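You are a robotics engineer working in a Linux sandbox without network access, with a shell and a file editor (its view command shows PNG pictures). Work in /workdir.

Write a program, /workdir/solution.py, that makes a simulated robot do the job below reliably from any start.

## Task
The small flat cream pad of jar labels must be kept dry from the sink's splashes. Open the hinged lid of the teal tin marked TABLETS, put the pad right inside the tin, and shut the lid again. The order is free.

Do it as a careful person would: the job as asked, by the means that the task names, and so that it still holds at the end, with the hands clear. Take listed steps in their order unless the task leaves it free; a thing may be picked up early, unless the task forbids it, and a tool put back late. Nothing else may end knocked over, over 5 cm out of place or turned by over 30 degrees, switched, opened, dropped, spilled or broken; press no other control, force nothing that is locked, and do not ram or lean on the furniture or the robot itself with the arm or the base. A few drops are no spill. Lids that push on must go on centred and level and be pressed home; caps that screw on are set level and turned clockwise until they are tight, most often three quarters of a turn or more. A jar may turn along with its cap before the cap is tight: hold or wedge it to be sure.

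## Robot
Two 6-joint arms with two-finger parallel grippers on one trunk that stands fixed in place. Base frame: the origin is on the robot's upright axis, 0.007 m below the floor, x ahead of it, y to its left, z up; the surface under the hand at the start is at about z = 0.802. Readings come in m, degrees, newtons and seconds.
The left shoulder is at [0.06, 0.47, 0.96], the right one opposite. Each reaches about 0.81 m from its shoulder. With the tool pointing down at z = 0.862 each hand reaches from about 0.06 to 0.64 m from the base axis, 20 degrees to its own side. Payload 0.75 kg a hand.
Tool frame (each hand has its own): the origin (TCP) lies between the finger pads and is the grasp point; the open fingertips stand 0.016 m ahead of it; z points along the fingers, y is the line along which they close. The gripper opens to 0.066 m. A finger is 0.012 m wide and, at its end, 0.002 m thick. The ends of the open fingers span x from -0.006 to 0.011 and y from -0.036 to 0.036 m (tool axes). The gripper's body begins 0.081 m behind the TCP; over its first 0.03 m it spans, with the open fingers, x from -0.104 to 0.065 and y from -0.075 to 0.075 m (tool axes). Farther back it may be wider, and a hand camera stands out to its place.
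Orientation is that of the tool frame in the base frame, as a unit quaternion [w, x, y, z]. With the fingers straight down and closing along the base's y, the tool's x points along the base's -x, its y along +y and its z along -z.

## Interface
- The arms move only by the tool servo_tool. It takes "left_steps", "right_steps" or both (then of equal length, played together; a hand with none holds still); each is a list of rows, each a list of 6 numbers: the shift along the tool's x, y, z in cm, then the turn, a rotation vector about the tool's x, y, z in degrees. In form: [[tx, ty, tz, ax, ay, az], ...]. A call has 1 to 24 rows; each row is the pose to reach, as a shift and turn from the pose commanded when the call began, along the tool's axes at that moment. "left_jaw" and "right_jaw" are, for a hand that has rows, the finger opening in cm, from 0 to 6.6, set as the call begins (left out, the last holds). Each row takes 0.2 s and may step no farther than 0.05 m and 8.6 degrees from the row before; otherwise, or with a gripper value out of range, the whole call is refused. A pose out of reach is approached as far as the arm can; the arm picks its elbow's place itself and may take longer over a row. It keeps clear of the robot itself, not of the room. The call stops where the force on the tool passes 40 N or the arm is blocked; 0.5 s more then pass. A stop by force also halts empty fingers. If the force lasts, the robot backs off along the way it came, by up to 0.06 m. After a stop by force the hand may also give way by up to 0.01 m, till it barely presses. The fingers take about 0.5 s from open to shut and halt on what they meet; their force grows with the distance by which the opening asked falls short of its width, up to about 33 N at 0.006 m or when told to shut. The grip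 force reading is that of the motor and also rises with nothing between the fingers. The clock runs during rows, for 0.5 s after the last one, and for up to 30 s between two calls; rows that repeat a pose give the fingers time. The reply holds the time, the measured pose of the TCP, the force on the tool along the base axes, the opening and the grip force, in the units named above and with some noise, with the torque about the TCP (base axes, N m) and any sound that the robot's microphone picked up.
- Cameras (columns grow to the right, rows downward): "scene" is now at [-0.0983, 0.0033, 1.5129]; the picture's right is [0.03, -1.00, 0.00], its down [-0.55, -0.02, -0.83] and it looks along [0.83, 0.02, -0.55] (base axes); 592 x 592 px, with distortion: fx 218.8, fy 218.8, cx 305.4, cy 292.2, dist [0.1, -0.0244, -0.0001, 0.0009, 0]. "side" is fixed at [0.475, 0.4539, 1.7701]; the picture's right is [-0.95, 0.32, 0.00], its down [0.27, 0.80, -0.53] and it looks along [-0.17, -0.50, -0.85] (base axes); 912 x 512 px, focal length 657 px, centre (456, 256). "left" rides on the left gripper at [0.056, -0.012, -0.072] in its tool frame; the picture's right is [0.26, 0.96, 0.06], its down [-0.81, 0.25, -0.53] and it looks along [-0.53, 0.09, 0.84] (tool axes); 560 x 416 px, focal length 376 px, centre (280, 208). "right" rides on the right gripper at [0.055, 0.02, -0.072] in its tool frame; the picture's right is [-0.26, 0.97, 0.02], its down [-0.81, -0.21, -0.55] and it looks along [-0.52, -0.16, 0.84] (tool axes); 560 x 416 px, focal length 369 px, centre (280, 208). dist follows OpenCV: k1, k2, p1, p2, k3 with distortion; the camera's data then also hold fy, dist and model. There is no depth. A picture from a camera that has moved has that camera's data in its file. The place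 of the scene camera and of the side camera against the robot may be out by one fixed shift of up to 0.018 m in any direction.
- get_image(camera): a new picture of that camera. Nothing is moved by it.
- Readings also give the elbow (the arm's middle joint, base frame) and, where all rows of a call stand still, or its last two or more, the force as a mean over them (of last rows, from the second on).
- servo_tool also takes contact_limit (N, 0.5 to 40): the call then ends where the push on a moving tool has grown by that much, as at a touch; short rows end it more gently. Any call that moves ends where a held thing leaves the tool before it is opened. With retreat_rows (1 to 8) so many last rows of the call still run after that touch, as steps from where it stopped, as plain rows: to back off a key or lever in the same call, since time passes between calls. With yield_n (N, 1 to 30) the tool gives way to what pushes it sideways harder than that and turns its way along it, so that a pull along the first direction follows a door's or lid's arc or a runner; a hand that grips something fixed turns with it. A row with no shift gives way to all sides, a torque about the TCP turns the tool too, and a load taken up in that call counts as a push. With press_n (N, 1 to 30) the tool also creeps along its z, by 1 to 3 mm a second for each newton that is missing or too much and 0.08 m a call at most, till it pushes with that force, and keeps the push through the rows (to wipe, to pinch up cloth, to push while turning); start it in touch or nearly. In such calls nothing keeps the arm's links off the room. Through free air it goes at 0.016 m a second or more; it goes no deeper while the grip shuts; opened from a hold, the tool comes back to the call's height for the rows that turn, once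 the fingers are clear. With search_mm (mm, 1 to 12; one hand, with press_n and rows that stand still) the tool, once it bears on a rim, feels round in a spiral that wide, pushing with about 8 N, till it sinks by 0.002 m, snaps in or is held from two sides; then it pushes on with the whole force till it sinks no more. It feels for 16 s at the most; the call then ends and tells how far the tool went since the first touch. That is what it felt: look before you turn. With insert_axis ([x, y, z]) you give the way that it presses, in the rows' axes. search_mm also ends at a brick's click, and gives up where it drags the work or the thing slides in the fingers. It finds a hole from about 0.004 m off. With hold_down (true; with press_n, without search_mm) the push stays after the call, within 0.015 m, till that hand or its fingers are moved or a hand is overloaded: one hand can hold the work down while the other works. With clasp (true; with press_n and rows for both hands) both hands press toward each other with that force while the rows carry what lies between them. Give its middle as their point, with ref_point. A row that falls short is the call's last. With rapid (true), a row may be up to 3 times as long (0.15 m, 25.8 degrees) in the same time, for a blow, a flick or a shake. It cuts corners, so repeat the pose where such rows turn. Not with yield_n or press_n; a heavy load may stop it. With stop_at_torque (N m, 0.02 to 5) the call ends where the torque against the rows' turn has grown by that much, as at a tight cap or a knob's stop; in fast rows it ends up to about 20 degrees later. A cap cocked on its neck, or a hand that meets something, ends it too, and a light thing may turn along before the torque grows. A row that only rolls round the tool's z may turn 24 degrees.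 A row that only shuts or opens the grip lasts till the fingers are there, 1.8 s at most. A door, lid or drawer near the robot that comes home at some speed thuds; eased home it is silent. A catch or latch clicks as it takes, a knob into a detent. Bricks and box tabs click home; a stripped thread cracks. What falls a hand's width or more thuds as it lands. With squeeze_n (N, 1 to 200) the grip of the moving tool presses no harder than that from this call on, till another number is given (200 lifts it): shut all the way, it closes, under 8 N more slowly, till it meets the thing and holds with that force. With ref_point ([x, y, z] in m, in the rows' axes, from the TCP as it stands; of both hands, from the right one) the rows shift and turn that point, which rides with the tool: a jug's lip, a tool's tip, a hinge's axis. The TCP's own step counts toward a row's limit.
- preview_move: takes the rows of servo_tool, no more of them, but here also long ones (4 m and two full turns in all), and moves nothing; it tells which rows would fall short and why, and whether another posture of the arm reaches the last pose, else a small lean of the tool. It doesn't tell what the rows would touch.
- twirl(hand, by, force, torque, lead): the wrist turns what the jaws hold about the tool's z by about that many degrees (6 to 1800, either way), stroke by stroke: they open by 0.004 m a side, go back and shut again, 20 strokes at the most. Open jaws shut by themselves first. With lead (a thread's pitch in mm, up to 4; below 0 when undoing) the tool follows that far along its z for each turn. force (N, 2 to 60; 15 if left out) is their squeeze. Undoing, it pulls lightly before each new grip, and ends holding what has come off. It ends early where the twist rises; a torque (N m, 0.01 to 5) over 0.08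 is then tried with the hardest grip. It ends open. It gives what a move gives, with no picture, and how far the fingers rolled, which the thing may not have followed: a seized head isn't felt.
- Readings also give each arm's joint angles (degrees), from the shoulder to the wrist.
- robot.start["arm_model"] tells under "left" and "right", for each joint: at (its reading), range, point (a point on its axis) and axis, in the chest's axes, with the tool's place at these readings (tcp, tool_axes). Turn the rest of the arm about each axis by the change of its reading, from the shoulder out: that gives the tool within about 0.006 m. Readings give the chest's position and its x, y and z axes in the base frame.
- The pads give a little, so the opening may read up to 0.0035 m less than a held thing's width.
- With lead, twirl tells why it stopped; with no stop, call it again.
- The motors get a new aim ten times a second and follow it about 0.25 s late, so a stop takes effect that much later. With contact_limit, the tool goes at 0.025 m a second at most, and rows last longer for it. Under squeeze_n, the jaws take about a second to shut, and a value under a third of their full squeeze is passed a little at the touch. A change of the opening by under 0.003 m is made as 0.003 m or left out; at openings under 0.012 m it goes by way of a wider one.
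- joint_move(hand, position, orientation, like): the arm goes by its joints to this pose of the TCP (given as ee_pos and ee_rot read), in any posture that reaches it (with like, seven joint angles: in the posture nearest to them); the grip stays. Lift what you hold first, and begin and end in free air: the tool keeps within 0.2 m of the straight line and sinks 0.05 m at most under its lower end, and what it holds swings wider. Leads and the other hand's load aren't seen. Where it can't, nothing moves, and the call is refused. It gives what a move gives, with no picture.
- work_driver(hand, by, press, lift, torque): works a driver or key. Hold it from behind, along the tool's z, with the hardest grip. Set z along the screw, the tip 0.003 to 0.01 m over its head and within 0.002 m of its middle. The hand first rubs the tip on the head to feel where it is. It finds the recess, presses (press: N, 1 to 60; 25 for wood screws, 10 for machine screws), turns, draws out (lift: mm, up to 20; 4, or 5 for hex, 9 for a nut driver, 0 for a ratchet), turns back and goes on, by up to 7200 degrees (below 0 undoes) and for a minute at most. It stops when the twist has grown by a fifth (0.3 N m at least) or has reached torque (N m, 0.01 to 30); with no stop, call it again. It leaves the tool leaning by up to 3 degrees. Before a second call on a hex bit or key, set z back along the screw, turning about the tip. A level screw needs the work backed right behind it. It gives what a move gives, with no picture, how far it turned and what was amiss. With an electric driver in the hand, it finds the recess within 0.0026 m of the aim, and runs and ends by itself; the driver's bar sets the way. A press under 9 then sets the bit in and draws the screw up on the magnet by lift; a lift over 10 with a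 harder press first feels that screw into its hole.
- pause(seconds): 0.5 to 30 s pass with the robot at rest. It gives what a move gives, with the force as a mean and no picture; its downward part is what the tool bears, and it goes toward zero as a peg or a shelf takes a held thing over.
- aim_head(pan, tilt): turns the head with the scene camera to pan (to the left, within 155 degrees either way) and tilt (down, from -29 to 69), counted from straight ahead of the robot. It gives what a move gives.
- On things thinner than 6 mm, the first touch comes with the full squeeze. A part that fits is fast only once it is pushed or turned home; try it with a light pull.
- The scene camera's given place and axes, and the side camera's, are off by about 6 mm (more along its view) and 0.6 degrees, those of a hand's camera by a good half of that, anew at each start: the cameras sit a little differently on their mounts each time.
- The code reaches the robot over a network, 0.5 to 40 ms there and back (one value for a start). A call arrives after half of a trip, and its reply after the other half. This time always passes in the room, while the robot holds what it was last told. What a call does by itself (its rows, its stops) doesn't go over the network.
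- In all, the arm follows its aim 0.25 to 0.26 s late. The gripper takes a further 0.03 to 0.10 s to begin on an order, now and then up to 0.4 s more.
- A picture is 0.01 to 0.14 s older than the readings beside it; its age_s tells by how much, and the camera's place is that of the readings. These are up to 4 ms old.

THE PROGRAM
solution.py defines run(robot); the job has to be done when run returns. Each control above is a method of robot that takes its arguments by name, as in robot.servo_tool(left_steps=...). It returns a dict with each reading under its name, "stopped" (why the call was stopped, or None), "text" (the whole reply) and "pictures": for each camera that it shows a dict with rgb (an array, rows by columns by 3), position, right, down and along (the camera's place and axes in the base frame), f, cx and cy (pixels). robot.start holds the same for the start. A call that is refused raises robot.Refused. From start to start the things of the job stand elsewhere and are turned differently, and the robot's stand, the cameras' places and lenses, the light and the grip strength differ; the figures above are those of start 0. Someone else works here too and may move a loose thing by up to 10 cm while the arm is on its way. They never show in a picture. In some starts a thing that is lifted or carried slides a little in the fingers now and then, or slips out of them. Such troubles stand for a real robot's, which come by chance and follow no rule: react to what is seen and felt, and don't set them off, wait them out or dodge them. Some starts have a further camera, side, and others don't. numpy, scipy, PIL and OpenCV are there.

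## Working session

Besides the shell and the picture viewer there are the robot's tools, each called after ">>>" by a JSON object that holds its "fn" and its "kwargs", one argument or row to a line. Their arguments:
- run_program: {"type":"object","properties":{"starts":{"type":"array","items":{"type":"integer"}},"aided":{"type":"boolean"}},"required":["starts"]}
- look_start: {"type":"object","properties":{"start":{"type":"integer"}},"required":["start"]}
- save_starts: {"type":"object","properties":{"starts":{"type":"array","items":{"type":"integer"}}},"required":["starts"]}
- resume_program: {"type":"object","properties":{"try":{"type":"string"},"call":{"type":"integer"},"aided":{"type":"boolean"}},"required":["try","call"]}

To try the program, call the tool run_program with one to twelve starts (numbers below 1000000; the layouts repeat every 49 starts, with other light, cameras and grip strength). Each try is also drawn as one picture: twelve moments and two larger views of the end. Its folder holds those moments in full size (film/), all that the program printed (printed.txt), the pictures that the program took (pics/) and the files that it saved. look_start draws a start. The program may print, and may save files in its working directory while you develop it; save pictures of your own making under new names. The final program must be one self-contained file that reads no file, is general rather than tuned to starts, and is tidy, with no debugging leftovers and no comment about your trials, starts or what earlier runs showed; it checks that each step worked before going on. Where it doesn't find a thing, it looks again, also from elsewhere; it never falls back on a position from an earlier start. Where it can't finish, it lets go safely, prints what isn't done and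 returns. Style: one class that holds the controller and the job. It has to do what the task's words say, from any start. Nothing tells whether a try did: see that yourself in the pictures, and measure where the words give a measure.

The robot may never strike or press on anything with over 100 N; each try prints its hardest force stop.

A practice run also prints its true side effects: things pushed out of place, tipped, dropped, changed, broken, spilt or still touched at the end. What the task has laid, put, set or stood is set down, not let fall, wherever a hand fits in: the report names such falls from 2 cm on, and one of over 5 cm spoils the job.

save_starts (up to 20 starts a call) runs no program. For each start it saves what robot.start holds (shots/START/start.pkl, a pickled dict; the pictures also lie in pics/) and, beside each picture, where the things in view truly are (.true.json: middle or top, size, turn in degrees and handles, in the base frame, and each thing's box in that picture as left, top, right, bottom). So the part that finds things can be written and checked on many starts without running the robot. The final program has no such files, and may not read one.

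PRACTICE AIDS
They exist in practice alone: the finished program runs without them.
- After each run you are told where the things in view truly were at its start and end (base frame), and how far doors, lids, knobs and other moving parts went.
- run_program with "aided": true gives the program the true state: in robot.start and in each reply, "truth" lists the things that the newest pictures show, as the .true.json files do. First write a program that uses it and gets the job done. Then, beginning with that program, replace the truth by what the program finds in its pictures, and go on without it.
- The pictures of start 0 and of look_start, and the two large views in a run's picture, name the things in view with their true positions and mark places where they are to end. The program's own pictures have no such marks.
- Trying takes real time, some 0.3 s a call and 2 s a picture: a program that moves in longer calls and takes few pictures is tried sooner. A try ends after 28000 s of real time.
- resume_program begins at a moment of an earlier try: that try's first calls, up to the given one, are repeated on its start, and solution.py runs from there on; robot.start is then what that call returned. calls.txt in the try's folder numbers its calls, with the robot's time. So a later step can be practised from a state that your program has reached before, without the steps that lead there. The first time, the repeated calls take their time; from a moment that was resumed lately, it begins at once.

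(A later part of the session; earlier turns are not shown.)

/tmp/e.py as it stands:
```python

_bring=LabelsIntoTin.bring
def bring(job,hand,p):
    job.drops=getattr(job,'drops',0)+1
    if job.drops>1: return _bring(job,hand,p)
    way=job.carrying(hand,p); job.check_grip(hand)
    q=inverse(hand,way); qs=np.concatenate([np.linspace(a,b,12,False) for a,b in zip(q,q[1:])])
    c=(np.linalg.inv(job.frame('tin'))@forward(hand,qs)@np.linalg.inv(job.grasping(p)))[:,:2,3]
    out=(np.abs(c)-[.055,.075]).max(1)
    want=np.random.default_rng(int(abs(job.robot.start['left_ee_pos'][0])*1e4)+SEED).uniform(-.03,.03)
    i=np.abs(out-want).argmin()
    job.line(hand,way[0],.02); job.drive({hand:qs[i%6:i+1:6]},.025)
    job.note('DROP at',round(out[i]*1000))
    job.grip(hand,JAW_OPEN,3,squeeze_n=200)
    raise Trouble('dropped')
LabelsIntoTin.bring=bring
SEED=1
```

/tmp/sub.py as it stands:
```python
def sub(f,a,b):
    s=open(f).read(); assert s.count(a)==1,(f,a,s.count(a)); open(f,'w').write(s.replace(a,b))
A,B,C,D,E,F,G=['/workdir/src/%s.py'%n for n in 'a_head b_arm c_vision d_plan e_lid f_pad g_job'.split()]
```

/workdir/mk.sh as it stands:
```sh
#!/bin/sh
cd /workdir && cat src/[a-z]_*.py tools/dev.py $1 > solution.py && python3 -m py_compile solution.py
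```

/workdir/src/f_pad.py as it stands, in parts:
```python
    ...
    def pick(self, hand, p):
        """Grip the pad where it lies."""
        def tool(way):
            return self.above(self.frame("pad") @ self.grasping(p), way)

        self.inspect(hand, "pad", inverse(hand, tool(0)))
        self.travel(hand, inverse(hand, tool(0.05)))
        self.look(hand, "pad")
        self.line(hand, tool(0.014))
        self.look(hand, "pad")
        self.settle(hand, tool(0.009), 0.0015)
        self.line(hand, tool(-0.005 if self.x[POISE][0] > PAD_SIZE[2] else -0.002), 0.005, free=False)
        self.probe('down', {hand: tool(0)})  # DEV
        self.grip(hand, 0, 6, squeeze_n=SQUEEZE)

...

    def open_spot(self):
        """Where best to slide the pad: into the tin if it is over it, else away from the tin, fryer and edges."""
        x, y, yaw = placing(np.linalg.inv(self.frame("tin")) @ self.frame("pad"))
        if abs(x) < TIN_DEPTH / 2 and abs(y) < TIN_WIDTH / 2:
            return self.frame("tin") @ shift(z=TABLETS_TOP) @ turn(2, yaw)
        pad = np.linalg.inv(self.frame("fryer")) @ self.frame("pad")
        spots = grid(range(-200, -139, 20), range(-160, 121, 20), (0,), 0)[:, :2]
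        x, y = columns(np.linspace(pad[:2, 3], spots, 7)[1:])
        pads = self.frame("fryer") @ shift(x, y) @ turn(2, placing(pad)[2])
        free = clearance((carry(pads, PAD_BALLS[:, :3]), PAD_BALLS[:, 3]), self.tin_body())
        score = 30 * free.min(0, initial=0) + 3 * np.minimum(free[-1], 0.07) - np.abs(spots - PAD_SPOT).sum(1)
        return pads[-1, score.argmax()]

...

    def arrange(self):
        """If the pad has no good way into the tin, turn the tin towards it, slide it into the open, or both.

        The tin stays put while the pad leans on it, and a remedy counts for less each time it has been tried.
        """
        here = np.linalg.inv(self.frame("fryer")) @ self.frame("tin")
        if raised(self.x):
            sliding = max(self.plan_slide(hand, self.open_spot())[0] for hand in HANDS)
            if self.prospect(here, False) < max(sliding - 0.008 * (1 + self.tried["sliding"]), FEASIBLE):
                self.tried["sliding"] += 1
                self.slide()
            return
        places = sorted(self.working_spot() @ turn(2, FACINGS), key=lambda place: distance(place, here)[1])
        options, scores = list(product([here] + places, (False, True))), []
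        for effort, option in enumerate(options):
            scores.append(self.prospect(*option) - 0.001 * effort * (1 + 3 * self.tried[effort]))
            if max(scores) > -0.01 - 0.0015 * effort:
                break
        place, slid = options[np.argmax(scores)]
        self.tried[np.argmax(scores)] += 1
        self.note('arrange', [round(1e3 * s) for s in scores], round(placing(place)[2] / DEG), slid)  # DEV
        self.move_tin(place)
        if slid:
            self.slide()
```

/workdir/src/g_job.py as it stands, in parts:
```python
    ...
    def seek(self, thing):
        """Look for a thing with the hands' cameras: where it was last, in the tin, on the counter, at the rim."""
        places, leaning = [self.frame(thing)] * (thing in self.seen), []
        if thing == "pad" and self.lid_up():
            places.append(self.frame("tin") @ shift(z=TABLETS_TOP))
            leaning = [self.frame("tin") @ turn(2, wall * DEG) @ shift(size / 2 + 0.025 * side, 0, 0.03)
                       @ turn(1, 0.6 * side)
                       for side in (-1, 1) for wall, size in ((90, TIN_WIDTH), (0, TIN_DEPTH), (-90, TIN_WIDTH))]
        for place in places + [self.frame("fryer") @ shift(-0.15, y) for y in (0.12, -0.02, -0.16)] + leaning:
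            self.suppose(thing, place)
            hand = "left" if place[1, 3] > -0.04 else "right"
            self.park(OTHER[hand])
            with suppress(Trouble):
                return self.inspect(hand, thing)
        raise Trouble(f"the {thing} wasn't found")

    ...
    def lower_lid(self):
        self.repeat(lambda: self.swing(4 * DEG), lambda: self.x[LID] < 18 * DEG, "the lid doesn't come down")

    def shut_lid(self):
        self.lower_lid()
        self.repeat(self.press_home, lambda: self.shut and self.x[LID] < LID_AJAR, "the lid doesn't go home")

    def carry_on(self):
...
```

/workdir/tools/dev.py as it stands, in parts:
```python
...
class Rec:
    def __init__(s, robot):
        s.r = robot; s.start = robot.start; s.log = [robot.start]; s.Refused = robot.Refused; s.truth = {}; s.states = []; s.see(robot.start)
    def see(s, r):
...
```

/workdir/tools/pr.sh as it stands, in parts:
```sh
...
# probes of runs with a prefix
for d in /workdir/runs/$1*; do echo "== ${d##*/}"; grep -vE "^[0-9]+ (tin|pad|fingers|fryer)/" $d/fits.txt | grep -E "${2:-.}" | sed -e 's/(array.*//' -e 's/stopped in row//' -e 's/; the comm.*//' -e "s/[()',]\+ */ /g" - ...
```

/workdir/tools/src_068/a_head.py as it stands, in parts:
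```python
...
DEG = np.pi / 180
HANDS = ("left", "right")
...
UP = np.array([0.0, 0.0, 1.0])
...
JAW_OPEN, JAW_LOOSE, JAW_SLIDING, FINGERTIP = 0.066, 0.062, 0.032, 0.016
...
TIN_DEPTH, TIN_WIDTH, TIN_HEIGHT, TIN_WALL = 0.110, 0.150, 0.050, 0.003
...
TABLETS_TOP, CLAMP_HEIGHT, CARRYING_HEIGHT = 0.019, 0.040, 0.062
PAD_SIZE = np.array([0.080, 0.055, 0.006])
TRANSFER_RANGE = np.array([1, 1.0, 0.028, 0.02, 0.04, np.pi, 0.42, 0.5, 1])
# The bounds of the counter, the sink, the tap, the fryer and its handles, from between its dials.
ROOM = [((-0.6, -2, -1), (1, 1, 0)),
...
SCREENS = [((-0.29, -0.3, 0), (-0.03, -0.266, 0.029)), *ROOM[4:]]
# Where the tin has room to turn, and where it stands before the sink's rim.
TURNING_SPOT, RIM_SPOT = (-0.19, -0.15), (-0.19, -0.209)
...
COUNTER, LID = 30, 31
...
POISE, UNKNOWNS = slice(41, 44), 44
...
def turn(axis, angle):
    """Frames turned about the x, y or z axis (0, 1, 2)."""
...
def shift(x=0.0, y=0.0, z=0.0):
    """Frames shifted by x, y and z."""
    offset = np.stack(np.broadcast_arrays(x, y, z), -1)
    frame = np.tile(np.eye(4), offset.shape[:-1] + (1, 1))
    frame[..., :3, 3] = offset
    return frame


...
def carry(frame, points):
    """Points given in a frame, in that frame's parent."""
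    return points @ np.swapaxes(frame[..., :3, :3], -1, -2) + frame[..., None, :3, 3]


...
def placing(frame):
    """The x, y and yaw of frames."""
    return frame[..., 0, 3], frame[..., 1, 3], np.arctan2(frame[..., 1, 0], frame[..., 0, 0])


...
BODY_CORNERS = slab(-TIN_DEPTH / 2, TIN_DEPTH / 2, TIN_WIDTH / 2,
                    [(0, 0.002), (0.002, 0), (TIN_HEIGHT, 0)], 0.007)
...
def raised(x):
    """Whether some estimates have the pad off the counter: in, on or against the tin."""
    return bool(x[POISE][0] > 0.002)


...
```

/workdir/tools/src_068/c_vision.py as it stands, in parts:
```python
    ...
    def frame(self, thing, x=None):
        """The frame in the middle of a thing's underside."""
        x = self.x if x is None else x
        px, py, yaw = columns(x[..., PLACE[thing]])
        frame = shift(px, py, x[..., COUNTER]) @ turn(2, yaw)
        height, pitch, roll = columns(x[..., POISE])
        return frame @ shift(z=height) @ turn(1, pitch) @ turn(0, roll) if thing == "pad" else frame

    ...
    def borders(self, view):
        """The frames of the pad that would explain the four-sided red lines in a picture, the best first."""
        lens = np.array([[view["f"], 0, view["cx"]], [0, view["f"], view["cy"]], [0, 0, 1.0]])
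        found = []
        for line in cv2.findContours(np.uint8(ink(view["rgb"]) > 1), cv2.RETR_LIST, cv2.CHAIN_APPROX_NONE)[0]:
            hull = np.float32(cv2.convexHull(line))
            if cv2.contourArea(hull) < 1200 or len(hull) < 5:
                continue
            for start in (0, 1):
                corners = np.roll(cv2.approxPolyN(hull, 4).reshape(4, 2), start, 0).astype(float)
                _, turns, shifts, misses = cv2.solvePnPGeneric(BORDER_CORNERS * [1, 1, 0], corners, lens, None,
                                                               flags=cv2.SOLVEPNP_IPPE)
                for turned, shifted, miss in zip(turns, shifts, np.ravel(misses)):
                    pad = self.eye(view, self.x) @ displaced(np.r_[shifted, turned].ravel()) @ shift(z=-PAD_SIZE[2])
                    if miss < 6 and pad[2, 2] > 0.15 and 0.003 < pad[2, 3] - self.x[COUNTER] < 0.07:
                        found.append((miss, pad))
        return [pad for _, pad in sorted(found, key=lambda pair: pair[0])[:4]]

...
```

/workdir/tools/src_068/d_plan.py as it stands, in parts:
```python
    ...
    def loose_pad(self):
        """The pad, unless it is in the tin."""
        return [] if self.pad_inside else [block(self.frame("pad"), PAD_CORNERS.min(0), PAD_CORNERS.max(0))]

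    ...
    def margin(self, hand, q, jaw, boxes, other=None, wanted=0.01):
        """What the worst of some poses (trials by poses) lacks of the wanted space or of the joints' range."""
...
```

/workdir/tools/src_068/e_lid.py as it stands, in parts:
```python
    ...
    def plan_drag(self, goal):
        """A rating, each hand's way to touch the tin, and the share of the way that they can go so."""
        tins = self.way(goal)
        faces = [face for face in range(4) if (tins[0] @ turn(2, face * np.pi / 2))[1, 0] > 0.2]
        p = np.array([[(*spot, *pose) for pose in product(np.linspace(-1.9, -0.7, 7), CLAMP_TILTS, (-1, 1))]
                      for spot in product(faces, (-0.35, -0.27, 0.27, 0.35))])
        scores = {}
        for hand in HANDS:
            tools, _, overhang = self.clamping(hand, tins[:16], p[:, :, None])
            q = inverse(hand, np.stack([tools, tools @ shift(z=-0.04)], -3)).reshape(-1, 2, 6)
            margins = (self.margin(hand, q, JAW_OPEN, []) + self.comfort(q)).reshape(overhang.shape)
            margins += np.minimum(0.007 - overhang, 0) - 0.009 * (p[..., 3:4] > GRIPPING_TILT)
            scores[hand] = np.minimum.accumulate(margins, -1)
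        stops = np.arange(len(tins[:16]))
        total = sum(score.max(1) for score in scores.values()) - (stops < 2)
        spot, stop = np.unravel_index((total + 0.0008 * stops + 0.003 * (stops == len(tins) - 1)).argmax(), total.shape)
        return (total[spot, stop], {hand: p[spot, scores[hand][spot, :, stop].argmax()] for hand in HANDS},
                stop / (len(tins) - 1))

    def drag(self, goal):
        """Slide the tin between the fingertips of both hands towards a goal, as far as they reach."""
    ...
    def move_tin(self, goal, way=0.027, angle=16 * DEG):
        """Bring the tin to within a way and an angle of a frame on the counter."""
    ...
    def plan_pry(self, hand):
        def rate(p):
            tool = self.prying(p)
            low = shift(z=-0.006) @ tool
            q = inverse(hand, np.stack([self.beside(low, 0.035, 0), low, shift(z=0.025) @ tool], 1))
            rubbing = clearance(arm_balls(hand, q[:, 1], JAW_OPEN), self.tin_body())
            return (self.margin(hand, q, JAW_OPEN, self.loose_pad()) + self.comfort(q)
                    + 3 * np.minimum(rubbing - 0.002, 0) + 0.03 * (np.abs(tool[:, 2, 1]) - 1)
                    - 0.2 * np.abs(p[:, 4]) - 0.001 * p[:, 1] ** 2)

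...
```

View /workdir/v/a.png

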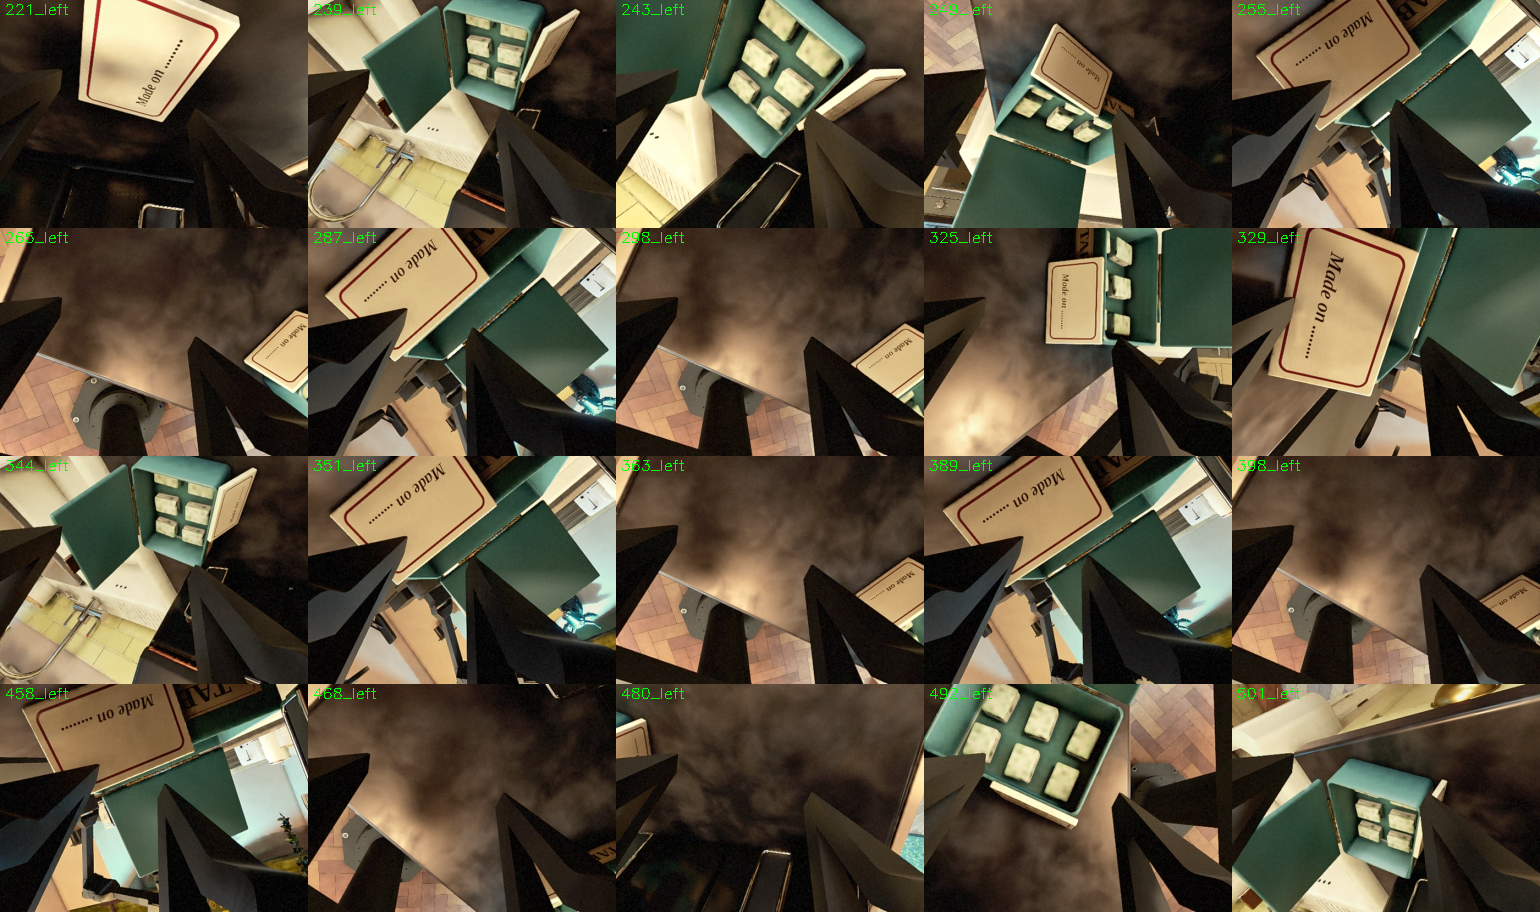

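```bash
cd /workdir && python3 - <<'EOF'
exec(open('/tmp/sub.py').read())
sub(C,"pad[2, 2] > 0.15","pad[2, 2] > -0.15")
sub(G,'''0, 0.03)
                       @ turn(1, 0.6 * side)
                       for side in (-1, 1) for wall, size in ((90, TIN_WIDTH), (0, TIN_DEPTH), (-90, TIN_WIDTH))]
''','''0, 0.03) @ turn(1, slope)
                       for out, slope in ((-0.025, -0.6), (0.015, 1.2))
                       for wall, size in ((90, TIN_WIDTH), (0, TIN_DEPTH), (-90, TIN_WIDTH))]
''')
sub(G,"size / 2 + 0.025 * side","size / 2 + out")
sub(E,"self.margin(hand, q, JAW_OPEN, [])","self.margin(hand, q, JAW_OPEN, self.loose_pad())")
sub(F,'''    def open_spot(self):
''','''    def over_tin(self):
        """Whether the pad's middle is within the tin's walls."""
        x, y, _ = placing(np.linalg.inv(self.frame("tin")) @ self.frame("pad"))
        return abs(x) < TIN_DEPTH / 2 and abs(y) < TIN_WIDTH / 2

    def open_spot(self):
''')
sub(F,'''        x, y, yaw = placing(np.linalg.inv(self.frame("tin")) @ self.frame("pad"))
        if abs(x) < TIN_DEPTH / 2 and abs(y) < TIN_WIDTH / 2:
            return self.frame("tin") @ shift(z=TABLETS_TOP) @ turn(2, yaw)
''','''        if self.over_tin():
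            return shift(*self.frame("tin")[:3, 3] + TABLETS_TOP * UP) @ turn(2, placing(self.frame("pad"))[2])
''')
sub(F,'''    def arrange(self):
''','''    def draw_tin_off(self):
        """Let a pad that stands against the outside of the tin sink down, by drawing the tin away from it."""
        tin, pad = (np.linalg.inv(self.frame("fryer")) @ self.frame(thing) for thing in ("tin", "pad"))
        corners = carry(tin, BODY_CORNERS)[:, :2]
        low, high = np.minimum(FREE_COUNTER[0] - corners.min(0), 0), np.maximum(FREE_COUNTER[1] - corners.max(0), 0)
        self.move_tin(shift(*np.clip(-0.06 * pad[:2, 2], low, high)) @ tin, 0.015)
        self.seek("pad")

    def arrange(self):
''')
sub(F,'''
        The tin stays put while the pad leans on it, and a remedy counts for less each time it has been tried.
        """
''','''
        The tin isn't turned while the pad leans on it, and a remedy counts for less each time it has been tried.
        """
        if self.frame("pad")[2, 2] < np.cos(STEEP) and not self.over_tin():
            self.draw_tin_off()
''')
sub(A,'''# Where the tin has room to turn''','''FREE_COUNTER = np.array([(-0.275, -0.264), (-0.07, 0.19)])
# Where the tin has room to turn''')
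sub(A,'''PAD_SIZE = np.array([0.080, 0.055, 0.006])
''','''PAD_SIZE = np.array([0.080, 0.055, 0.006])
STEEP = 52 * DEG
''')
sub('/workdir/tools/dev.py',"        s.r = robot; s.start = robot.start;","        if 'left' not in (robot.start.get('pictures') or {}): robot.start['pictures'] = {h: robot.get_image(camera=h)['pictures'][h] for h in HANDS}\n        s.r = robot; s.start = robot.start;")
EOF
./mk.sh; grep -n -B3 -A1 aim_head runs/069_start1008/calls.txt | sed -n 6,16p
```

```text
195-195 322.8 s servo_tool
196-196 324.1 s servo_tool
197-197 328.2 s servo_tool
198:198 329.2 s aim_head
199-199 329.2 s get_image
200:200 331.5 s aim_head
201-201 331.5 s get_image
202:202 333.2 s aim_head
203-203 333.3 s get_image
--
229-229 384.3 s get_image
```

>>> {"fn": "resume_program", "kwargs": {
  "try": "069_start1008",
  "call": 197,
  "aided": true
}}

```text
start 1008: the simulator could not run this start; take another
```

>>> {"fn": "resume_program", "kwargs": {
  "try": "runs/069_start1008",
  "call": 197
}}

```text
start 1008: the program ran to its end; ended at 711 s after 198 calls; force stops 0; side effects: none; picture: runs/071_start1008/film.png
truly, at the start (base frame, m): tablets tin lid middle [0.488, -0.032, 0.968], turned to -0.0 degrees (shut 0.0, open 100.0); pad of jar labels middle [0.476, 0.164, 0.917], turned 168.0 degrees; tablets tin middle [0.488, -0.033, 0.939], turned 161.0 degrees; left fryer dial middle [0.649, 0.195, 1.162], turned to 0.0 degrees (shut 0.0, open 240.0); right fryer dial middle [0.649, 0.02, 1.162], turned to 0.0 degrees (shut 0.0, open 240.0)
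truly, at the end (base frame, m): tablets tin lid middle [0.478, 0.0, 0.968], turned to -0.0 degrees (shut 0.0, open 100.0); pad of jar labels middle [0.473, 0.001, 0.936], turned 134.0 degrees; tablets tin middle [0.478, -0.001, 0.939], turned 160.0 degrees
truly, parts that move: tablets tin lid turns from 0 (shut) to 100 (open) degrees: -0 at the start, -0 to 100 on the way, -0 at the end; left fryer dial turns from 0 (shut) to 240 (open) degrees: 0 at the start, 0 to 0 on the way, 0 at the end; right fryer dial turns from 0 (shut) to 240 (open) degrees: 0 at the start, 0 to 0 on the way, 0 at the end; right fryer drawer slides from 0 (shut) to 200 (open) mm: 0 at the start, 0 to 0 on the way, 0 at the end; left fryer drawer slides from 0 (shut) to 200 (open) mm: 0 at the start, 0 to 0 on the way, 0 at the end; dishwasher door turns from 0 (shut) to 88 (open) degrees: -0 at the start, -0 to -0 on the way, -0 at the end
Trouble: the tin wasn't found.
```

```bash
cd /workdir && cut -c1-150 runs/071_start1008/fits.txt | sed -E 's/ rel .*//; s/\(array.*//; s/\{.left.*//' | grep -vE "dragged|swung|^[0-9]+ [0-9]+ " | head -90
```

```text
0 fingers/left [0.86] mount [ 0.7  2.7 -7.4] S4
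1 fingers/right [0.98] mount [-1.1 -2.   4.6] S2
4 fryer/scene [0.64, 0.64] at 0.640 0.084 0 z0 0.909 lid 0.0 S2
4 tin/scene [0.3, 0.4, 0.38] at 0.481 -0.054 66 z0 0.910 lid -2.8 S1
6 tin/scene [0.39, 0.43, 0.39] at 0.490 -0.058 65 z0 0.909 lid -1.3 S1
8 tin/scene [0.27, 0.37, 0.4] at 0.473 -0.050 66 z0 0.909 lid -3.6 S3
10 tin/left [0.2, 0.01, 0.07] at 0.425 0.303 -104 z0 0.912 lid 26.3
12 tin/left [0.92, 0.89, 0.82] at 0.496 -0.046 65 z0 0.916 lid 0.5
14 tin/left [0.23, 0.13, 0.13] at 0.489 -0.041 65 z0 0.910 lid -3.3
14 tin/left [0.51, 0.14, 0.41] at 0.466 -0.119 -108 z0 0.911 lid 61.1
17 tin/right [0.04, 0.05, 0.04] at 0.487 -0.075 -3 z0 0.914 lid -0.1
17 tin/right [0.16, 0.18, 0.25] at 0.495 -0.033 66 z0 0.917 lid -2.6
17 TROUBLE the tin wasn't found
20 fryer/scene [0.65, 0.65, 0.65] at 0.641 0.084 0 z0 0.916 lid 0.5 S0
20 fryer/scene [0.64, 0.64] at 0.640 0.077 -0 z0 0.916 lid 0.5 S3
20 tin/scene [0.15, 0.14, 0.15] at 0.493 -0.062 2 z0 0.916 lid -0.1 S6
20 tin/scene [0.31, 0.37, 0.41] at 0.482 -0.053 64 z0 0.917 lid -2.8 S1
22 tin/scene [0.13, 0.12, 0.12] at 0.496 -0.063 3 z0 0.915 lid -0.2 S4
22 tin/scene [0.41, 0.43, 0.39] at 0.489 -0.057 65 z0 0.916 lid -1.3 S1
24 tin/scene [0.11, 0.11, 0.11] at 0.486 -0.061 2 z0 0.916 lid -0.6 S9
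24 tin/scene [0.29, 0.37, 0.38] at 0.474 -0.050 65 z0 0.916 lid -3.5 S3
26 tin/right [0.14, 0.06, 0.1] at 0.484 -0.075 -11 z0 0.913 lid 0.2
26 tin/right [0.62, 0.16, 0.2] at 0.490 -0.031 66 z0 0.916 lid 97.6
28 tin/right [0.68, 0.68, 0.68] at 0.491 -0.029 66 z0 0.915 lid 97.9
28 tin/right [0.69, 0.21] at 0.491 -0.028 67 z0 0.915 lid 98.2
31 tin/left [0.91] at 0.491 -0.030 66 z0 0.916 lid 98.1
31 pad/left [0.28] at 0.486 0.006 156 z0 0.916 lid 98.2 poise [-0. -0.  0.]
33 pad/left [0.31] at 0.633 0.174 94 z0 0.916 lid 98.1 poise [ 0. -0.  0.]
35 tin/left [0.81, 0.81, 0.81] at 0.491 -0.030 66 z0 0.916 lid 98.1
35 pad/left [0.65, 0.25] at 0.483 0.051 -31 z0 0.916 lid 98.1 poise [ 27.  -1. -68.]
38 tin/right [0.77, 0.76, 0.76] at 0.490 -0.031 66 z0 0.914 lid 98.0
38 pad/right [0.14] at 0.388 -0.061 104 z0 0.914 lid 98.0 poise [-0.  0.  0.]
41 tin/left [0.9] at 0.490 -0.031 66 z0 0.914 lid 98.0
41 pad/left [0.19] at 0.488 0.018 148 z0 0.915 lid 98.1 poise [-0. -0. -0.]
43 tin/left [0.67, 0.66, 0.68] at 0.490 -0.031 66 z0 0.914 lid 98.0
43 pad/left [0.25] at 0.420 0.024 -180 z0 0.914 lid 98.0 poise [0. 0. 0.]
46 tin/right [0.83, 0.82, 0.83] at 0.489 -0.031 66 z0 0.914 lid 98.0
46 pad/right [0.53] at 0.408 -0.095 90 z0 0.914 lid 98.0 poise [ 0. -0.  0.]
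49 tin/left [0.88] at 0.489 -0.031 66 z0 0.914 lid 98.1
49 pad/left [0.13] at 0.495 0.087 42 z0 0.914 lid 98.1 poise [0. 0. 0.]
51 tin/left [0.6, 0.6, 0.6] at 0.489 -0.030 66 z0 0.914 lid 98.2
51 pad/left [0.95] at 0.482 0.050 148 z0 0.914 lid 98.2 poise [25.  0. 70.]
53 tin/left [0.57, 0.57, 0.58] at 0.489 -0.030 66 z0 0.914 lid 98.2
53 pad/left [0.97] at 0.482 0.050 148 z0 0.914 lid 98.3 poise [25.  0. 70.]
53 inside False [90. 80. 53.]
53 swing the lid left [0, 0] 
56 tin/left [0.82, 0.82, 0.82] at 0.489 -0.030 66 z0 0.915 lid 98.3
58 tin/left [0.31, 0.54, 0.46] at 0.489 -0.030 66 z0 0.916 lid 98.3
64 tin/left [0.89] at 0.488 -0.028 66 z0 0.916 lid 2.3
64 drag -5 1.0 
67 tin/left [0.54, 0.55, 0.54] at 0.488 -0.028 66 z0 0.916 lid 2.7
67 tin/left [0.2, 0.38, 0.56] at 0.485 -0.032 66 z0 0.916 lid 2.9
70 tin/right [0.85] at 0.488 -0.028 66 z0 0.916 lid 2.5
72 tin/left [1.0] at 0.487 -0.029 66 z0 0.916 lid 2.6
75 tin/right [0.9] at 0.489 -0.028 66 z0 0.915 lid 2.6
83 tin/left [0.76, 0.76, 0.76] at 0.463 -0.070 62 z0 0.915 lid 3.5
83 tin/left [0.4, 0.75, 0.76] at 0.462 -0.071 62 z0 0.915 lid 3.5
87 tin/scene [0.87] at 0.454 -0.084 62 z0 0.915 lid 3.4 S5
87 drag -1 1.0 
90 tin/left [0.77, 0.77, 0.77] at 0.456 -0.078 61 z0 0.915 lid 3.3
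90 tin/left [0.4, 0.76, 0.78] at 0.456 -0.079 61 z0 0.915 lid 3.2
93 tin/right [0.84, 0.84, 0.84] at 0.459 -0.075 62 z0 0.915 lid 3.2
95 tin/left [0.75, 0.75, 0.75] at 0.459 -0.075 62 z0 0.915 lid 3.2
97 tin/right [0.86] at 0.459 -0.075 62 z0 0.915 lid 3.2
106 tin/left [0.76, 0.76, 0.76] at 0.461 -0.060 69 z0 0.915 lid 4.0
106 tin/left [0.38, 0.76, 0.76] at 0.460 -0.062 69 z0 0.915 lid 4.0
110 tin/scene [0.94] at 0.462 -0.059 70 z0 0.915 lid 3.9 S1
112 tin/left [0.77, 0.77, 0.77] at 0.462 -0.059 70 z0 0.915 lid 3.7
112 pad/left [0.44, 0.44, 0.44] at 0.482 0.054 151 z0 0.915 lid 3.7 poise [18. -1. 74.]
112 pad/left [0.97] at 0.480 0.054 153 z0 0.915 lid 3.7 poise [ 2. -0. -0.]
114 tin/left [0.75, 0.76, 0.75] at 0.462 -0.058 70 z0 0.915 lid 3.6
114 pad/left [0.96] at 0.480 0.054 153 z0 0.915 lid 3.6 poise [ 2. -0. -0.]
114 swing the lid left [0, -10] 
117 tin/left [0.77, 0.77, 0.77] at 0.462 -0.058 70 z0 0.915 lid 3.6
117 tin/left [0.29, 0.78, 0.77] at 0.462 -0.058 70 z0 0.915 lid 3.4
119 tin/left [0.66, 0.65, 0.65] at 0.462 -0.059 70 z0 0.914 lid 3.1
128 tin/left [0.7, 0.7, 0.7] at 0.462 -0.057 70 z0 0.914 lid 100.5
128 tin/left [0.7, 0.25, 0.49] at 0.462 -0.056 70 z0 0.914 lid 100.5
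128 put the pad into the tin left [-8, -136] 
130 tin/left [0.96] at 0.462 -0.058 70 z0 0.914 lid 100.2
132 tin/left [0.8, 0.8, 0.78] at 0.462 -0.058 70 z0 0.914 lid 100.3
132 pad/left [1.0] at 0.480 0.053 153 z0 0.914 lid 100.2 poise [ 1. -0. -0.]
134 pad/left [0.88] at 0.481 0.052 153 z0 0.913 lid 100.1 poise [ 1. -0. -0.]
136 pad/left [1.0] at 0.481 0.052 153 z0 0.913 lid 100.1 poise [ 1. -0. -0.]
138 down  l -1,1,1 F -2,-1,8 w 65.8
142 lay  l 2,1,-1 F -5,-5,6 w 54.2
147 tin/left [0.91] at 0.462 -0.061 70 z0 0.914 lid 99.9
149 tin/left [0.85, 0.85] at 0.462 -0.061 70 z0 0.914 lid 100.0
149 pad/left [0.96] at 0.457 -0.059 135 z0 0.914 lid 100.0 poise [19.  0.  0.]
149 inside True [42. 53. 25.]
```

```bash
cd /workdir && python3 - <<'EOF'
exec(open('/tmp/sub.py').read())
sub(A,"x[POISE][0] > 0.002","x[POISE][0] > PAD_SIZE[2]")
sub(C,"0.003 < pad[2, 3] - self.x[COUNTER] < 0.07","PAD_SIZE[2] < pad[2, 3] - self.x[COUNTER] < 0.07")
sub(F,"-0.005 if self.x[POISE][0] > PAD_SIZE[2] else","-0.005 if raised(self.x) else")
sub(F,'''        self.move_tin(shift(*np.clip(-0.06 * pad[:2, 2], low, high)) @ tin, 0.015)
''','''        self.lower_lid()
        self.drag(shift(*np.clip(-0.06 * pad[:2, 2], low, high)) @ tin)
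''')
sub(F,'''and not self.over_tin():
''','''and not self.over_tin() and self.tried["drawing"] < 3:
            self.tried["drawing"] += 1
''')
sub(A,'''FREE_COUNTER =''','''# The part of the counter that the tin may be slid over.
FREE_COUNTER =''')
sub(A,'''STEEP = 52''','''# A pad that leans more steeply than this can't be slid down.
STEEP = 52''')
sub('/tmp/e.py','uniform(-.03,.03)','uniform(.003,.022)')
EOF
./mk.sh /tmp/e.py; grep -n "" src/a_head.py | sed -n 24,60p
```

```text
24:JOINT_STIFFNESS = np.array([185, 230, 380, 42, 150, 15])
25:JAW_OPEN, JAW_LOOSE, JAW_SLIDING, FINGERTIP = 0.066, 0.062, 0.032, 0.016
26:SQUEEZE, CLAMP_FORCE, SLIDING_FORCE = 12, 9, 12
27:# Up to the gripping tilt a fingertip meets an upright wall with its pad; beyond it, with its smooth end.
28:CLAMP_TILTS, GRIPPING_TILT = (0.7, 0.78, 0.95), 0.8
29:# Plans are rated by the room that they lack; below this rating they aren't carried out.
30:FEASIBLE = -0.025
31:
32:TIN_DEPTH, TIN_WIDTH, TIN_HEIGHT, TIN_WALL = 0.110, 0.150, 0.050, 0.003
33:HINGE = (-0.057, 0.0, 0.051)
34:LID_EDGE, TAB_END, TAB_WIDTH, LID_THICKNESS = 0.113, 0.126, 0.030, 0.005
35:TAB_OVERHANG = HINGE[0] + TAB_END - TIN_DEPTH / 2
36:LID_RESTING, LID_AJAR, LID_OPEN = 1.3 * DEG, 2.5 * DEG, 98 * DEG
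37:TABLETS_TOP, CLAMP_HEIGHT, CARRYING_HEIGHT = 0.019, 0.040, 0.062
38:PAD_SIZE = np.array([0.080, 0.055, 0.006])
39:# A pad that leans more steeply than this can't be slid down.
40:STEEP = 52 * DEG
41:TRANSFER_RANGE = np.array([1, 1.0, 0.028, 0.02, 0.04, np.pi, 0.42, 0.5, 1])
42:# The bounds of the counter, the sink, the tap, the fryer and its handles, from between its dials.
43:ROOM = [((-0.6, -2, -1), (1, 1, 0)),
44:        ((-0.36, -2, 0), (0.3, -0.255, 0.03)),
45:        ((-0.04, -0.86, 0), (0.3, -0.47, 0.5)),
46:        ((-0.022, -0.185, 0), (0.28, 0.185, 0.305)),
47:        ((-0.087, -0.101, 0.04), (0, -0.074, 0.14)),
48:        ((-0.087, 0.074, 0.04), (0, 0.101, 0.14))]
49:# What may stand between a camera and the tin: the sink's rim and the fryer's handles.
50:SCREENS = [((-0.29, -0.3, 0), (-0.03, -0.266, 0.029)), *ROOM[4:]]
51:# The part of the counter that the tin may be slid over.
52:FREE_COUNTER = np.array([(-0.275, -0.264), (-0.07, 0.19)])
53:# Where the tin has room to turn, and where it stands before the sink's rim.
54:TURNING_SPOT, RIM_SPOT = (-0.19, -0.15), (-0.19, -0.209)
55:# Where the pad is easy to take, and the ways for the tin to face so that its lid isn't in the pad's way.
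56:PAD_SPOT, FACINGS = (-0.18, 0.08), np.array([50, 100, 160]) * DEG
57:TRUNK = (-0.4, -0.3, 0), (0.05, 0.3, 1.7)
58:USUAL_COUNTER_HEIGHT = 0.91
59:
60:# Places in the vector of estimates: joint offsets, camera mounts, the counter's
```

>>> {"fn": "run_program", "kwargs": {
  "starts": [130,131,133,137,139,143,166],
  "aided": true
}}

```text
start 130: the program ran to its end; ended at 180 s after 97 calls; force stops 0; side effects: none; picture: runs/072_start130/film.png
truly, at the start (base frame, m): tablets tin lid middle [0.41, 0.029, 0.978], turned to 14.7 degrees (shut 0.0, open 100.0); pad of jar labels middle [0.408, 0.168, 0.913], turned 147.0 degrees; tablets tin middle [0.409, 0.03, 0.935], turned -157.0 degrees; dishwasher tablet middle [0.357, 0.036, 0.921], turned -66.0 degrees; dishwasher tablet middle [0.399, 0.053, 0.921], turned -63.0 degrees; left fryer dial middle [0.596, 0.292, 1.157], turned to 0.0 degrees (shut 0.0, open 240.0); right fryer dial middle [0.616, 0.118, 1.157], turned to 0.0 degrees (shut 0.0, open 240.0); dishwasher tablet middle [0.374, -0.011, 0.921], turned -67.0 degrees; left fryer drawer middle [0.637, 0.297, 0.987], slid to 0.0 (shut 0.0, open 0.2); right fryer drawer middle [0.658, 0.123, 0.987], slid to 0.0 (shut 0.0, open 0.2)
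truly, at the end (base frame, m): tablets tin lid middle [0.409, 0.031, 0.964], turned to -0.0 degrees (shut 0.0, open 100.0); pad of jar labels middle [0.402, 0.025, 0.932], turned 113.0 degrees; tablets tin middle [0.409, 0.03, 0.935], turned -157.0 degrees; left fryer dial middle [0.596, 0.292, 1.157], turned to 0.0 degrees (shut 0.0, open 240.0)
truly, parts that move: tablets tin lid turns from 0 (shut) to 100 (open) degrees: 14.7 at the start, -0 to 98.5 on the way, -0 at the end; left fryer dial turns from 0 (shut) to 240 (open) degrees: 0 at the start, 0 to 0 on the way, 0 at the end; right fryer dial turns from 0 (shut) to 240 (open) degrees: 0 at the start, 0 to 0 on the way, 0 at the end; left fryer drawer slides from 0 (shut) to 200 (open) mm: 0 at the start, 0 to 0 on the way, 0 at the end; right fryer drawer slides from 0 (shut) to 200 (open) mm: 0 at the start, 0 to 0 on the way, 0 at the end; dishwasher door turns from 0 (shut) to 88 (open) degrees: -0 at the start, -0 to -0 on the way, -0 at the end
Trouble: dropped.

start 131: the program ran to its end; ended at 362 s after 196 calls; force stops 0; side effects: none; picture: runs/072_start131/film.png
truly, at the start (base frame, m): tablets tin lid middle [0.433, 0.013, 0.971], turned to 15.0 degrees (shut 0.0, open 100.0); pad of jar labels middle [0.427, 0.175, 0.905], turned 109.0 degrees; tablets tin middle [0.431, 0.013, 0.927], turned -104.0 degrees; dishwasher tablet middle [0.42, 0.063, 0.914], turned -9.0 degrees; left fryer dial middle [0.625, 0.156, 1.15], turned to 0.0 degrees (shut 0.0, open 240.0); dishwasher tablet middle [0.407, 0.018, 0.914], turned -10.0 degrees; dishwasher tablet middle [0.395, -0.026, 0.914], turned -12.0 degrees; dishwasher tablet middle [0.442, -0.04, 0.914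], turned -14.0 degrees; right fryer dial middle [0.615, -0.018, 1.15], turned to 0.0 degrees (shut 0.0, open 240.0); left fryer drawer middle [0.667, 0.154, 0.979], slid to 0.0 (shut 0.0, open 0.2)
truly, at the end (base frame, m): tablets tin lid middle [0.425, 0.007, 0.956], turned to -0.0 degrees (shut 0.0, open 100.0); pad of jar labels middle [0.429, 0.014, 0.924], turned -11.0 degrees; tablets tin middle [0.426, 0.006, 0.927], turned -101.0 degrees
truly, parts that move: tablets tin lid turns from 0 (shut) to 100 (open) degrees: 15 at the start, -0 to 99.1 on the way, -0 at the end; left fryer dial turns from 0 (shut) to 240 (open) degrees: 0 at the start, 0 to 0 on the way, 0 at the end; right fryer dial turns from 0 (shut) to 240 (open) degrees: 0 at the start, 0 to 0 on the way, 0 at the end; left fryer drawer slides from 0 (shut) to 200 (open) mm: 0 at the start, 0 to 0 on the way, 0 at the end; right fryer drawer slides from 0 (shut) to 200 (open) mm: 0 at the start, 0 to 0 on the way, 0 at the end; dishwasher door turns from 0 (shut) to 88 (open) degrees: -0 at the start, -0 to -0 on the way, -0 at the end
Trouble: dropped.

start 133: the program ran to its end; ended at 291 s after 158 calls; force stops 0; side effects: none; picture: runs/072_start133/film.png
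truly, at the start (base frame, m): tablets tin lid middle [0.471, 0.029, 0.985], turned to 16.5 degrees (shut 0.0, open 100.0); pad of jar labels middle [0.408, 0.257, 0.918], turned 154.0 degrees; tablets tin middle [0.469, 0.027, 0.94], turned -60.0 degrees; left fryer dial middle [0.587, 0.297, 1.162], turned to 0.0 degrees (shut 0.0, open 240.0); right fryer dial middle [0.607, 0.124, 1.162], turned to 0.0 degrees (shut 0.0, open 240.0); dishwasher tablet middle [0.426, 0.056, 0.926], turned 35.0 degrees; dishwasher tablet middle [0.466, 0.082, 0.926], turned 29.0 degrees; dishwasher tablet middle [0.448, 0.015, 0.926], turned 34.0 degrees; dishwasher tablet middle [0.49, 0.04, 0.926], turned 35.0 degrees; dishwasher tablet middle [0.47, -0.026, 0.926], turned 31.0 degrees; dishwasher tablet middle [0.514, -0.003, 0.926], turned 30.0 degrees; left fryer drawer middle [0.629, 0.302, 0.992], slid to 0.0 (shut 0.0, open 0.2); right fryer drawer middle [0.649, 0.128, 0.992], slid to 0.0 (shut 0.0, open 0.2)
truly, at the end (base frame, m): tablets tin lid middle [0.476, 0.024, 0.969], turned to -0.0 degrees (shut 0.0, open 100.0); pad of jar labels middle [0.48, 0.015, 0.937], turned -155.0 degrees; tablets tin middle [0.477, 0.024, 0.94], turned -65.0 degrees; left fryer dial middle [0.587, 0.297, 1.162], turned to 0.0 degrees (shut 0.0, open 240.0); left fryer drawer middle [0.629, 0.302, 0.992], slid to 0.0 (shut 0.0, open 0.2)
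truly, parts that move: tablets tin lid turns from 0 (shut) to 100 (open) degrees: 16.5 at the start, -0 to 97.7 on the way, -0 at the end; left fryer dial turns from 0 (shut) to 240 (open) degrees: 0 at the start, 0 to 0 on the way, 0 at the end; right fryer dial turns from 0 (shut) to 240 (open) degrees: 0 at the start, 0 to 0 on the way, 0 at the end; left fryer drawer slides from 0 (shut) to 200 (open) mm: 0 at the start, 0 to 0 on the way, 0 at the end; right fryer drawer slides from 0 (shut) to 200 (open) mm: 0 at the start, 0 to 0 on the way, 0 at the end; dishwasher door turns from 0 (shut) to 88 (open) degrees: -0 at the start, -0 to -0 on the way, -0 at the end
Trouble: dropped.

start 137: the program ran to its end; ended at 217 s after 108 calls; force stops 0; side effects: none; picture: runs/072_start137/film.png
truly, at the start (base frame, m): tablets tin lid middle [0.449, -0.02, 0.97], turned to 15.0 degrees (shut 0.0, open 100.0); pad of jar labels middle [0.471, 0.137, 0.904], turned -72.0 degrees; tablets tin middle [0.448, -0.019, 0.926], turned -98.0 degrees; dishwasher tablet middle [0.416, -0.062, 0.913], turned -6.0 degrees; dishwasher tablet middle [0.431, 0.03, 0.913], turned -3.0 degrees; dishwasher tablet middle [0.423, -0.017, 0.913], turned -3.0 degrees; dishwasher tablet middle [0.465, -0.071, 0.913], turned -8.0 degrees; dishwasher tablet middle [0.479, 0.025, 0.913], turned -8.0 degrees; right fryer dial middle [0.645, 0.025, 1.149], turned to 0.0 degrees (shut 0.0, open 240.0); left fryer dial middle [0.648, 0.2, 1.149], turned to 0.0 degrees (shut 0.0, open 240.0)
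truly, at the end (base frame, m): tablets tin lid middle [0.447, -0.019, 0.955], turned to -0.0 degrees (shut 0.0, open 100.0); pad of jar labels middle [0.446, -0.02, 0.923], turned -9.0 degrees; tablets tin middle [0.448, -0.019, 0.926], turned -98.0 degrees
truly, parts that move: tablets tin lid turns from 0 (shut) to 100 (open) degrees: 15 at the start, -0 to 98 on the way, -0 at the end; right fryer dial turns from 0 (shut) to 240 (open) degrees: 0 at the start, 0 to 0 on the way, 0 at the end; left fryer dial turns from 0 (shut) to 240 (open) degrees: 0 at the start, 0 to 0 on the way, 0 at the end; right fryer drawer slides from 0 (shut) to 200 (open) mm: 0 at the start, 0 to 0 on the way, 0 at the end; left fryer drawer slides from 0 (shut) to 200 (open) mm: 0 at the start, 0 to 0 on the way, 0 at the end; dishwasher door turns from 0 (shut) to 88 (open) degrees: -0 at the start, -0 to -0 on the way, -0 at the end
Trouble: dropped.
Trouble: the pad isn't where it was seen.

start 139: the program ran to its end; ended at 277 s after 138 calls; force stops 1, the hardest at 40 N; side effects: none; picture: runs/072_start139/film.png
truly, at the start (base frame, m): tablets tin lid middle [0.447, -0.012, 0.969], turned to 10.5 degrees (shut 0.0, open 100.0); pad of jar labels middle [0.5, 0.103, 0.908], turned 151.0 degrees; tablets tin middle [0.448, -0.012, 0.93], turned 168.0 degrees; dishwasher tablet middle [0.407, 0.023, 0.916], turned -101.0 degrees; right fryer dial middle [0.611, 0.061, 1.152], turned to 0.0 degrees (shut 0.0, open 240.0); left fryer dial middle [0.611, 0.236, 1.152], turned to 0.0 degrees (shut 0.0, open 240.0); dishwasher tablet middle [0.498, 0.001, 0.916], turned -97.0 degrees
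truly, at the end (base frame, m): tablets tin lid middle [0.445, -0.015, 0.958], turned to -0.0 degrees (shut 0.0, open 100.0); pad of jar labels middle [0.442, -0.017, 0.927], turned 79.0 degrees; tablets tin middle [0.445, -0.016, 0.93], turned 170.0 degrees; left fryer dial middle [0.611, 0.236, 1.152], turned to 0.0 degrees (shut 0.0, open 240.0)
truly, parts that move: tablets tin lid turns from 0 (shut) to 100 (open) degrees: 10.5 at the start, -0 to 100 on the way, -0 at the end; right fryer dial turns from 0 (shut) to 240 (open) degrees: 0 at the start, 0 to 0 on the way, 0 at the end; left fryer dial turns from 0 (shut) to 240 (open) degrees: 0 at the start, 0 to 0 on the way, 0 at the end; right fryer drawer slides from 0 (shut) to 200 (open) mm: 0 at the start, 0 to 0 on the way, 0 at the end; left fryer drawer slides from 0 (shut) to 200 (open) mm: 0 at the start, 0 to 0 on the way, 0 at the end; dishwasher door turns from 0 (shut) to 88 (open) degrees: -0 at the start, -0 to -0 on the way, -0 at the end
Trouble: the pad isn't where it was seen.
Trouble: dropped.

start 143: the program ran to its end; ended at 845 s after 444 calls; force stops 0; side effects: none; picture: runs/072_start143/film.png
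truly, at the start (base frame, m): tablets tin lid middle [0.477, -0.002, 0.978], turned to 6.1 degrees (shut 0.0, open 100.0); pad of jar labels middle [0.54, 0.207, 0.921], turned 47.0 degrees; tablets tin middle [0.477, -0.002, 0.943], turned -62.0 degrees; dishwasher tablet middle [0.435, 0.028, 0.929], turned 33.0 degrees; dishwasher tablet middle [0.476, 0.053, 0.929], turned 28.0 degrees; dishwasher tablet middle [0.456, -0.014, 0.929], turned 33.0 degrees; right fryer dial middle [0.636, 0.044, 1.165], turned to 0.0 degrees (shut 0.0, open 240.0); dishwasher tablet middle [0.477, -0.055, 0.929], turned 30.0 degrees; left fryer dial middle [0.637, 0.219, 1.165], turned to 0.0 degrees (shut 0.0, open 240.0)
truly, at the end (base frame, m): tablets tin lid middle [0.539, 0.031, 1.025], turned to 100.0 degrees (shut 0.0, open 100.0); pad of jar labels middle [0.485, 0.015, 0.94], turned 109.0 degrees; tablets tin middle [0.477, -0.002, 0.943], turned -62.0 degrees
truly, parts that move: tablets tin lid turns from 0 (shut) to 100 (open) degrees: 6.1 at the start, 6.1 to 100 on the way, 100 at the end; right fryer dial turns from 0 (shut) to 240 (open) degrees: 0 at the start, 0 to 0 on the way, 0 at the end; left fryer dial turns from 0 (shut) to 240 (open) degrees: 0 at the start, 0 to 0 on the way, 0 at the end; right fryer drawer slides from 0 (shut) to 200 (open) mm: 0 at the start, 0 to 0 on the way, 0 at the end; left fryer drawer slides from 0 (shut) to 200 (open) mm: 0 at the start, 0 to 0 on the way, 0 at the end; dishwasher door turns from 0 (shut) to 88 (open) degrees: -0 at the start, -0 to -0 on the way, -0 at the end; hot tap turns from 0 (shut) to 80 (open) degrees: 0 at the start, 0 to 0 on the way, 0 at the end
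Trouble: dropped.
Trouble: the pad isn't where it was seen.
Trouble: the pad wasn't found.
Trouble: the pad wasn't found.
Trouble: the pad wasn't found.
Trouble: the pad wasn't found.
Trouble: the pad wasn't found.
Trouble: the pad wasn't found.
Trouble: the pad wasn't found.
Trouble: the pad wasn't found.
Trouble: the pad wasn't found.
Trouble: the pad wasn't found.
Not done: the pad isn't in the tin.

start 166: the program ran to its end; ended at 399 s after 211 calls; force stops 0; side effects: none; picture: runs/072_start166/film.png
truly, at the start (base frame, m): tablets tin lid middle [0.492, 0.019, 0.968], turned to 11.5 degrees (shut 0.0, open 100.0); pad of jar labels middle [0.4, 0.183, 0.906], turned -90.0 degrees; tablets tin middle [0.491, 0.019, 0.928], turned -109.0 degrees; left fryer dial middle [0.502, 0.281, 1.15], turned to 0.0 degrees (shut 0.0, open 240.0); right fryer dial middle [0.611, 0.144, 1.15], turned to 0.0 degrees (shut 0.0, open 240.0); left fryer drawer middle [0.535, 0.307, 0.98], slid to 0.0 (shut 0.0, open 0.2); dishwasher tablet middle [0.485, 0.071, 0.914], turned -14.0 degrees; dishwasher tablet middle [0.468, 0.027, 0.914], turned -15.0 degrees; dishwasher tablet middle [0.452, -0.016, 0.914], turned -18.0 degrees; right fryer drawer middle [0.644, 0.17, 0.98], slid to 0.0 (shut 0.0, open 0.2); air fryer middle [0.663, 0.296, 1.055], turned -52.0 degrees; dishwasher tablet middle [0.498, -0.035, 0.914], turned -20.0 degrees
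truly, at the end (base frame, m): tablets tin lid middle [0.494, 0.015, 0.957], turned to -0.0 degrees (shut 0.0, open 100.0); pad of jar labels middle [0.495, 0.01, 0.925], turned 146.0 degrees; tablets tin middle [0.495, 0.014, 0.928], turned -123.0 degrees; left fryer dial middle [0.502, 0.281, 1.15], turned to 0.0 degrees (shut 0.0, open 240.0); left fryer drawer middle [0.535, 0.307, 0.98], slid to 0.0 (shut 0.0, open 0.2); air fryer middle [0.663, 0.296, 1.055], turned -52.0 degrees
truly, parts that move: tablets tin lid turns from 0 (shut) to 100 (open) degrees: 11.5 at the start, -0 to 100 on the way, -0 at the end; left fryer dial turns from 0 (shut) to 240 (open) degrees: 0 at the start, 0 to 0 on the way, 0 at the end; right fryer dial turns from 0 (shut) to 240 (open) degrees: 0 at the start, 0 to 0 on the way, 0 at the end; left fryer drawer slides from 0 (shut) to 200 (open) mm: 0 at the start, 0 to 0 on the way, 0 at the end; right fryer drawer slides from 0 (shut) to 200 (open) mm: 0 at the start, 0 to 0 on the way, 0 at the end; dishwasher door turns from 0 (shut) to 88 (open) degrees: -0 at the start, -0 to -0 on the way, -0 at the end
Trouble: dropped.
```

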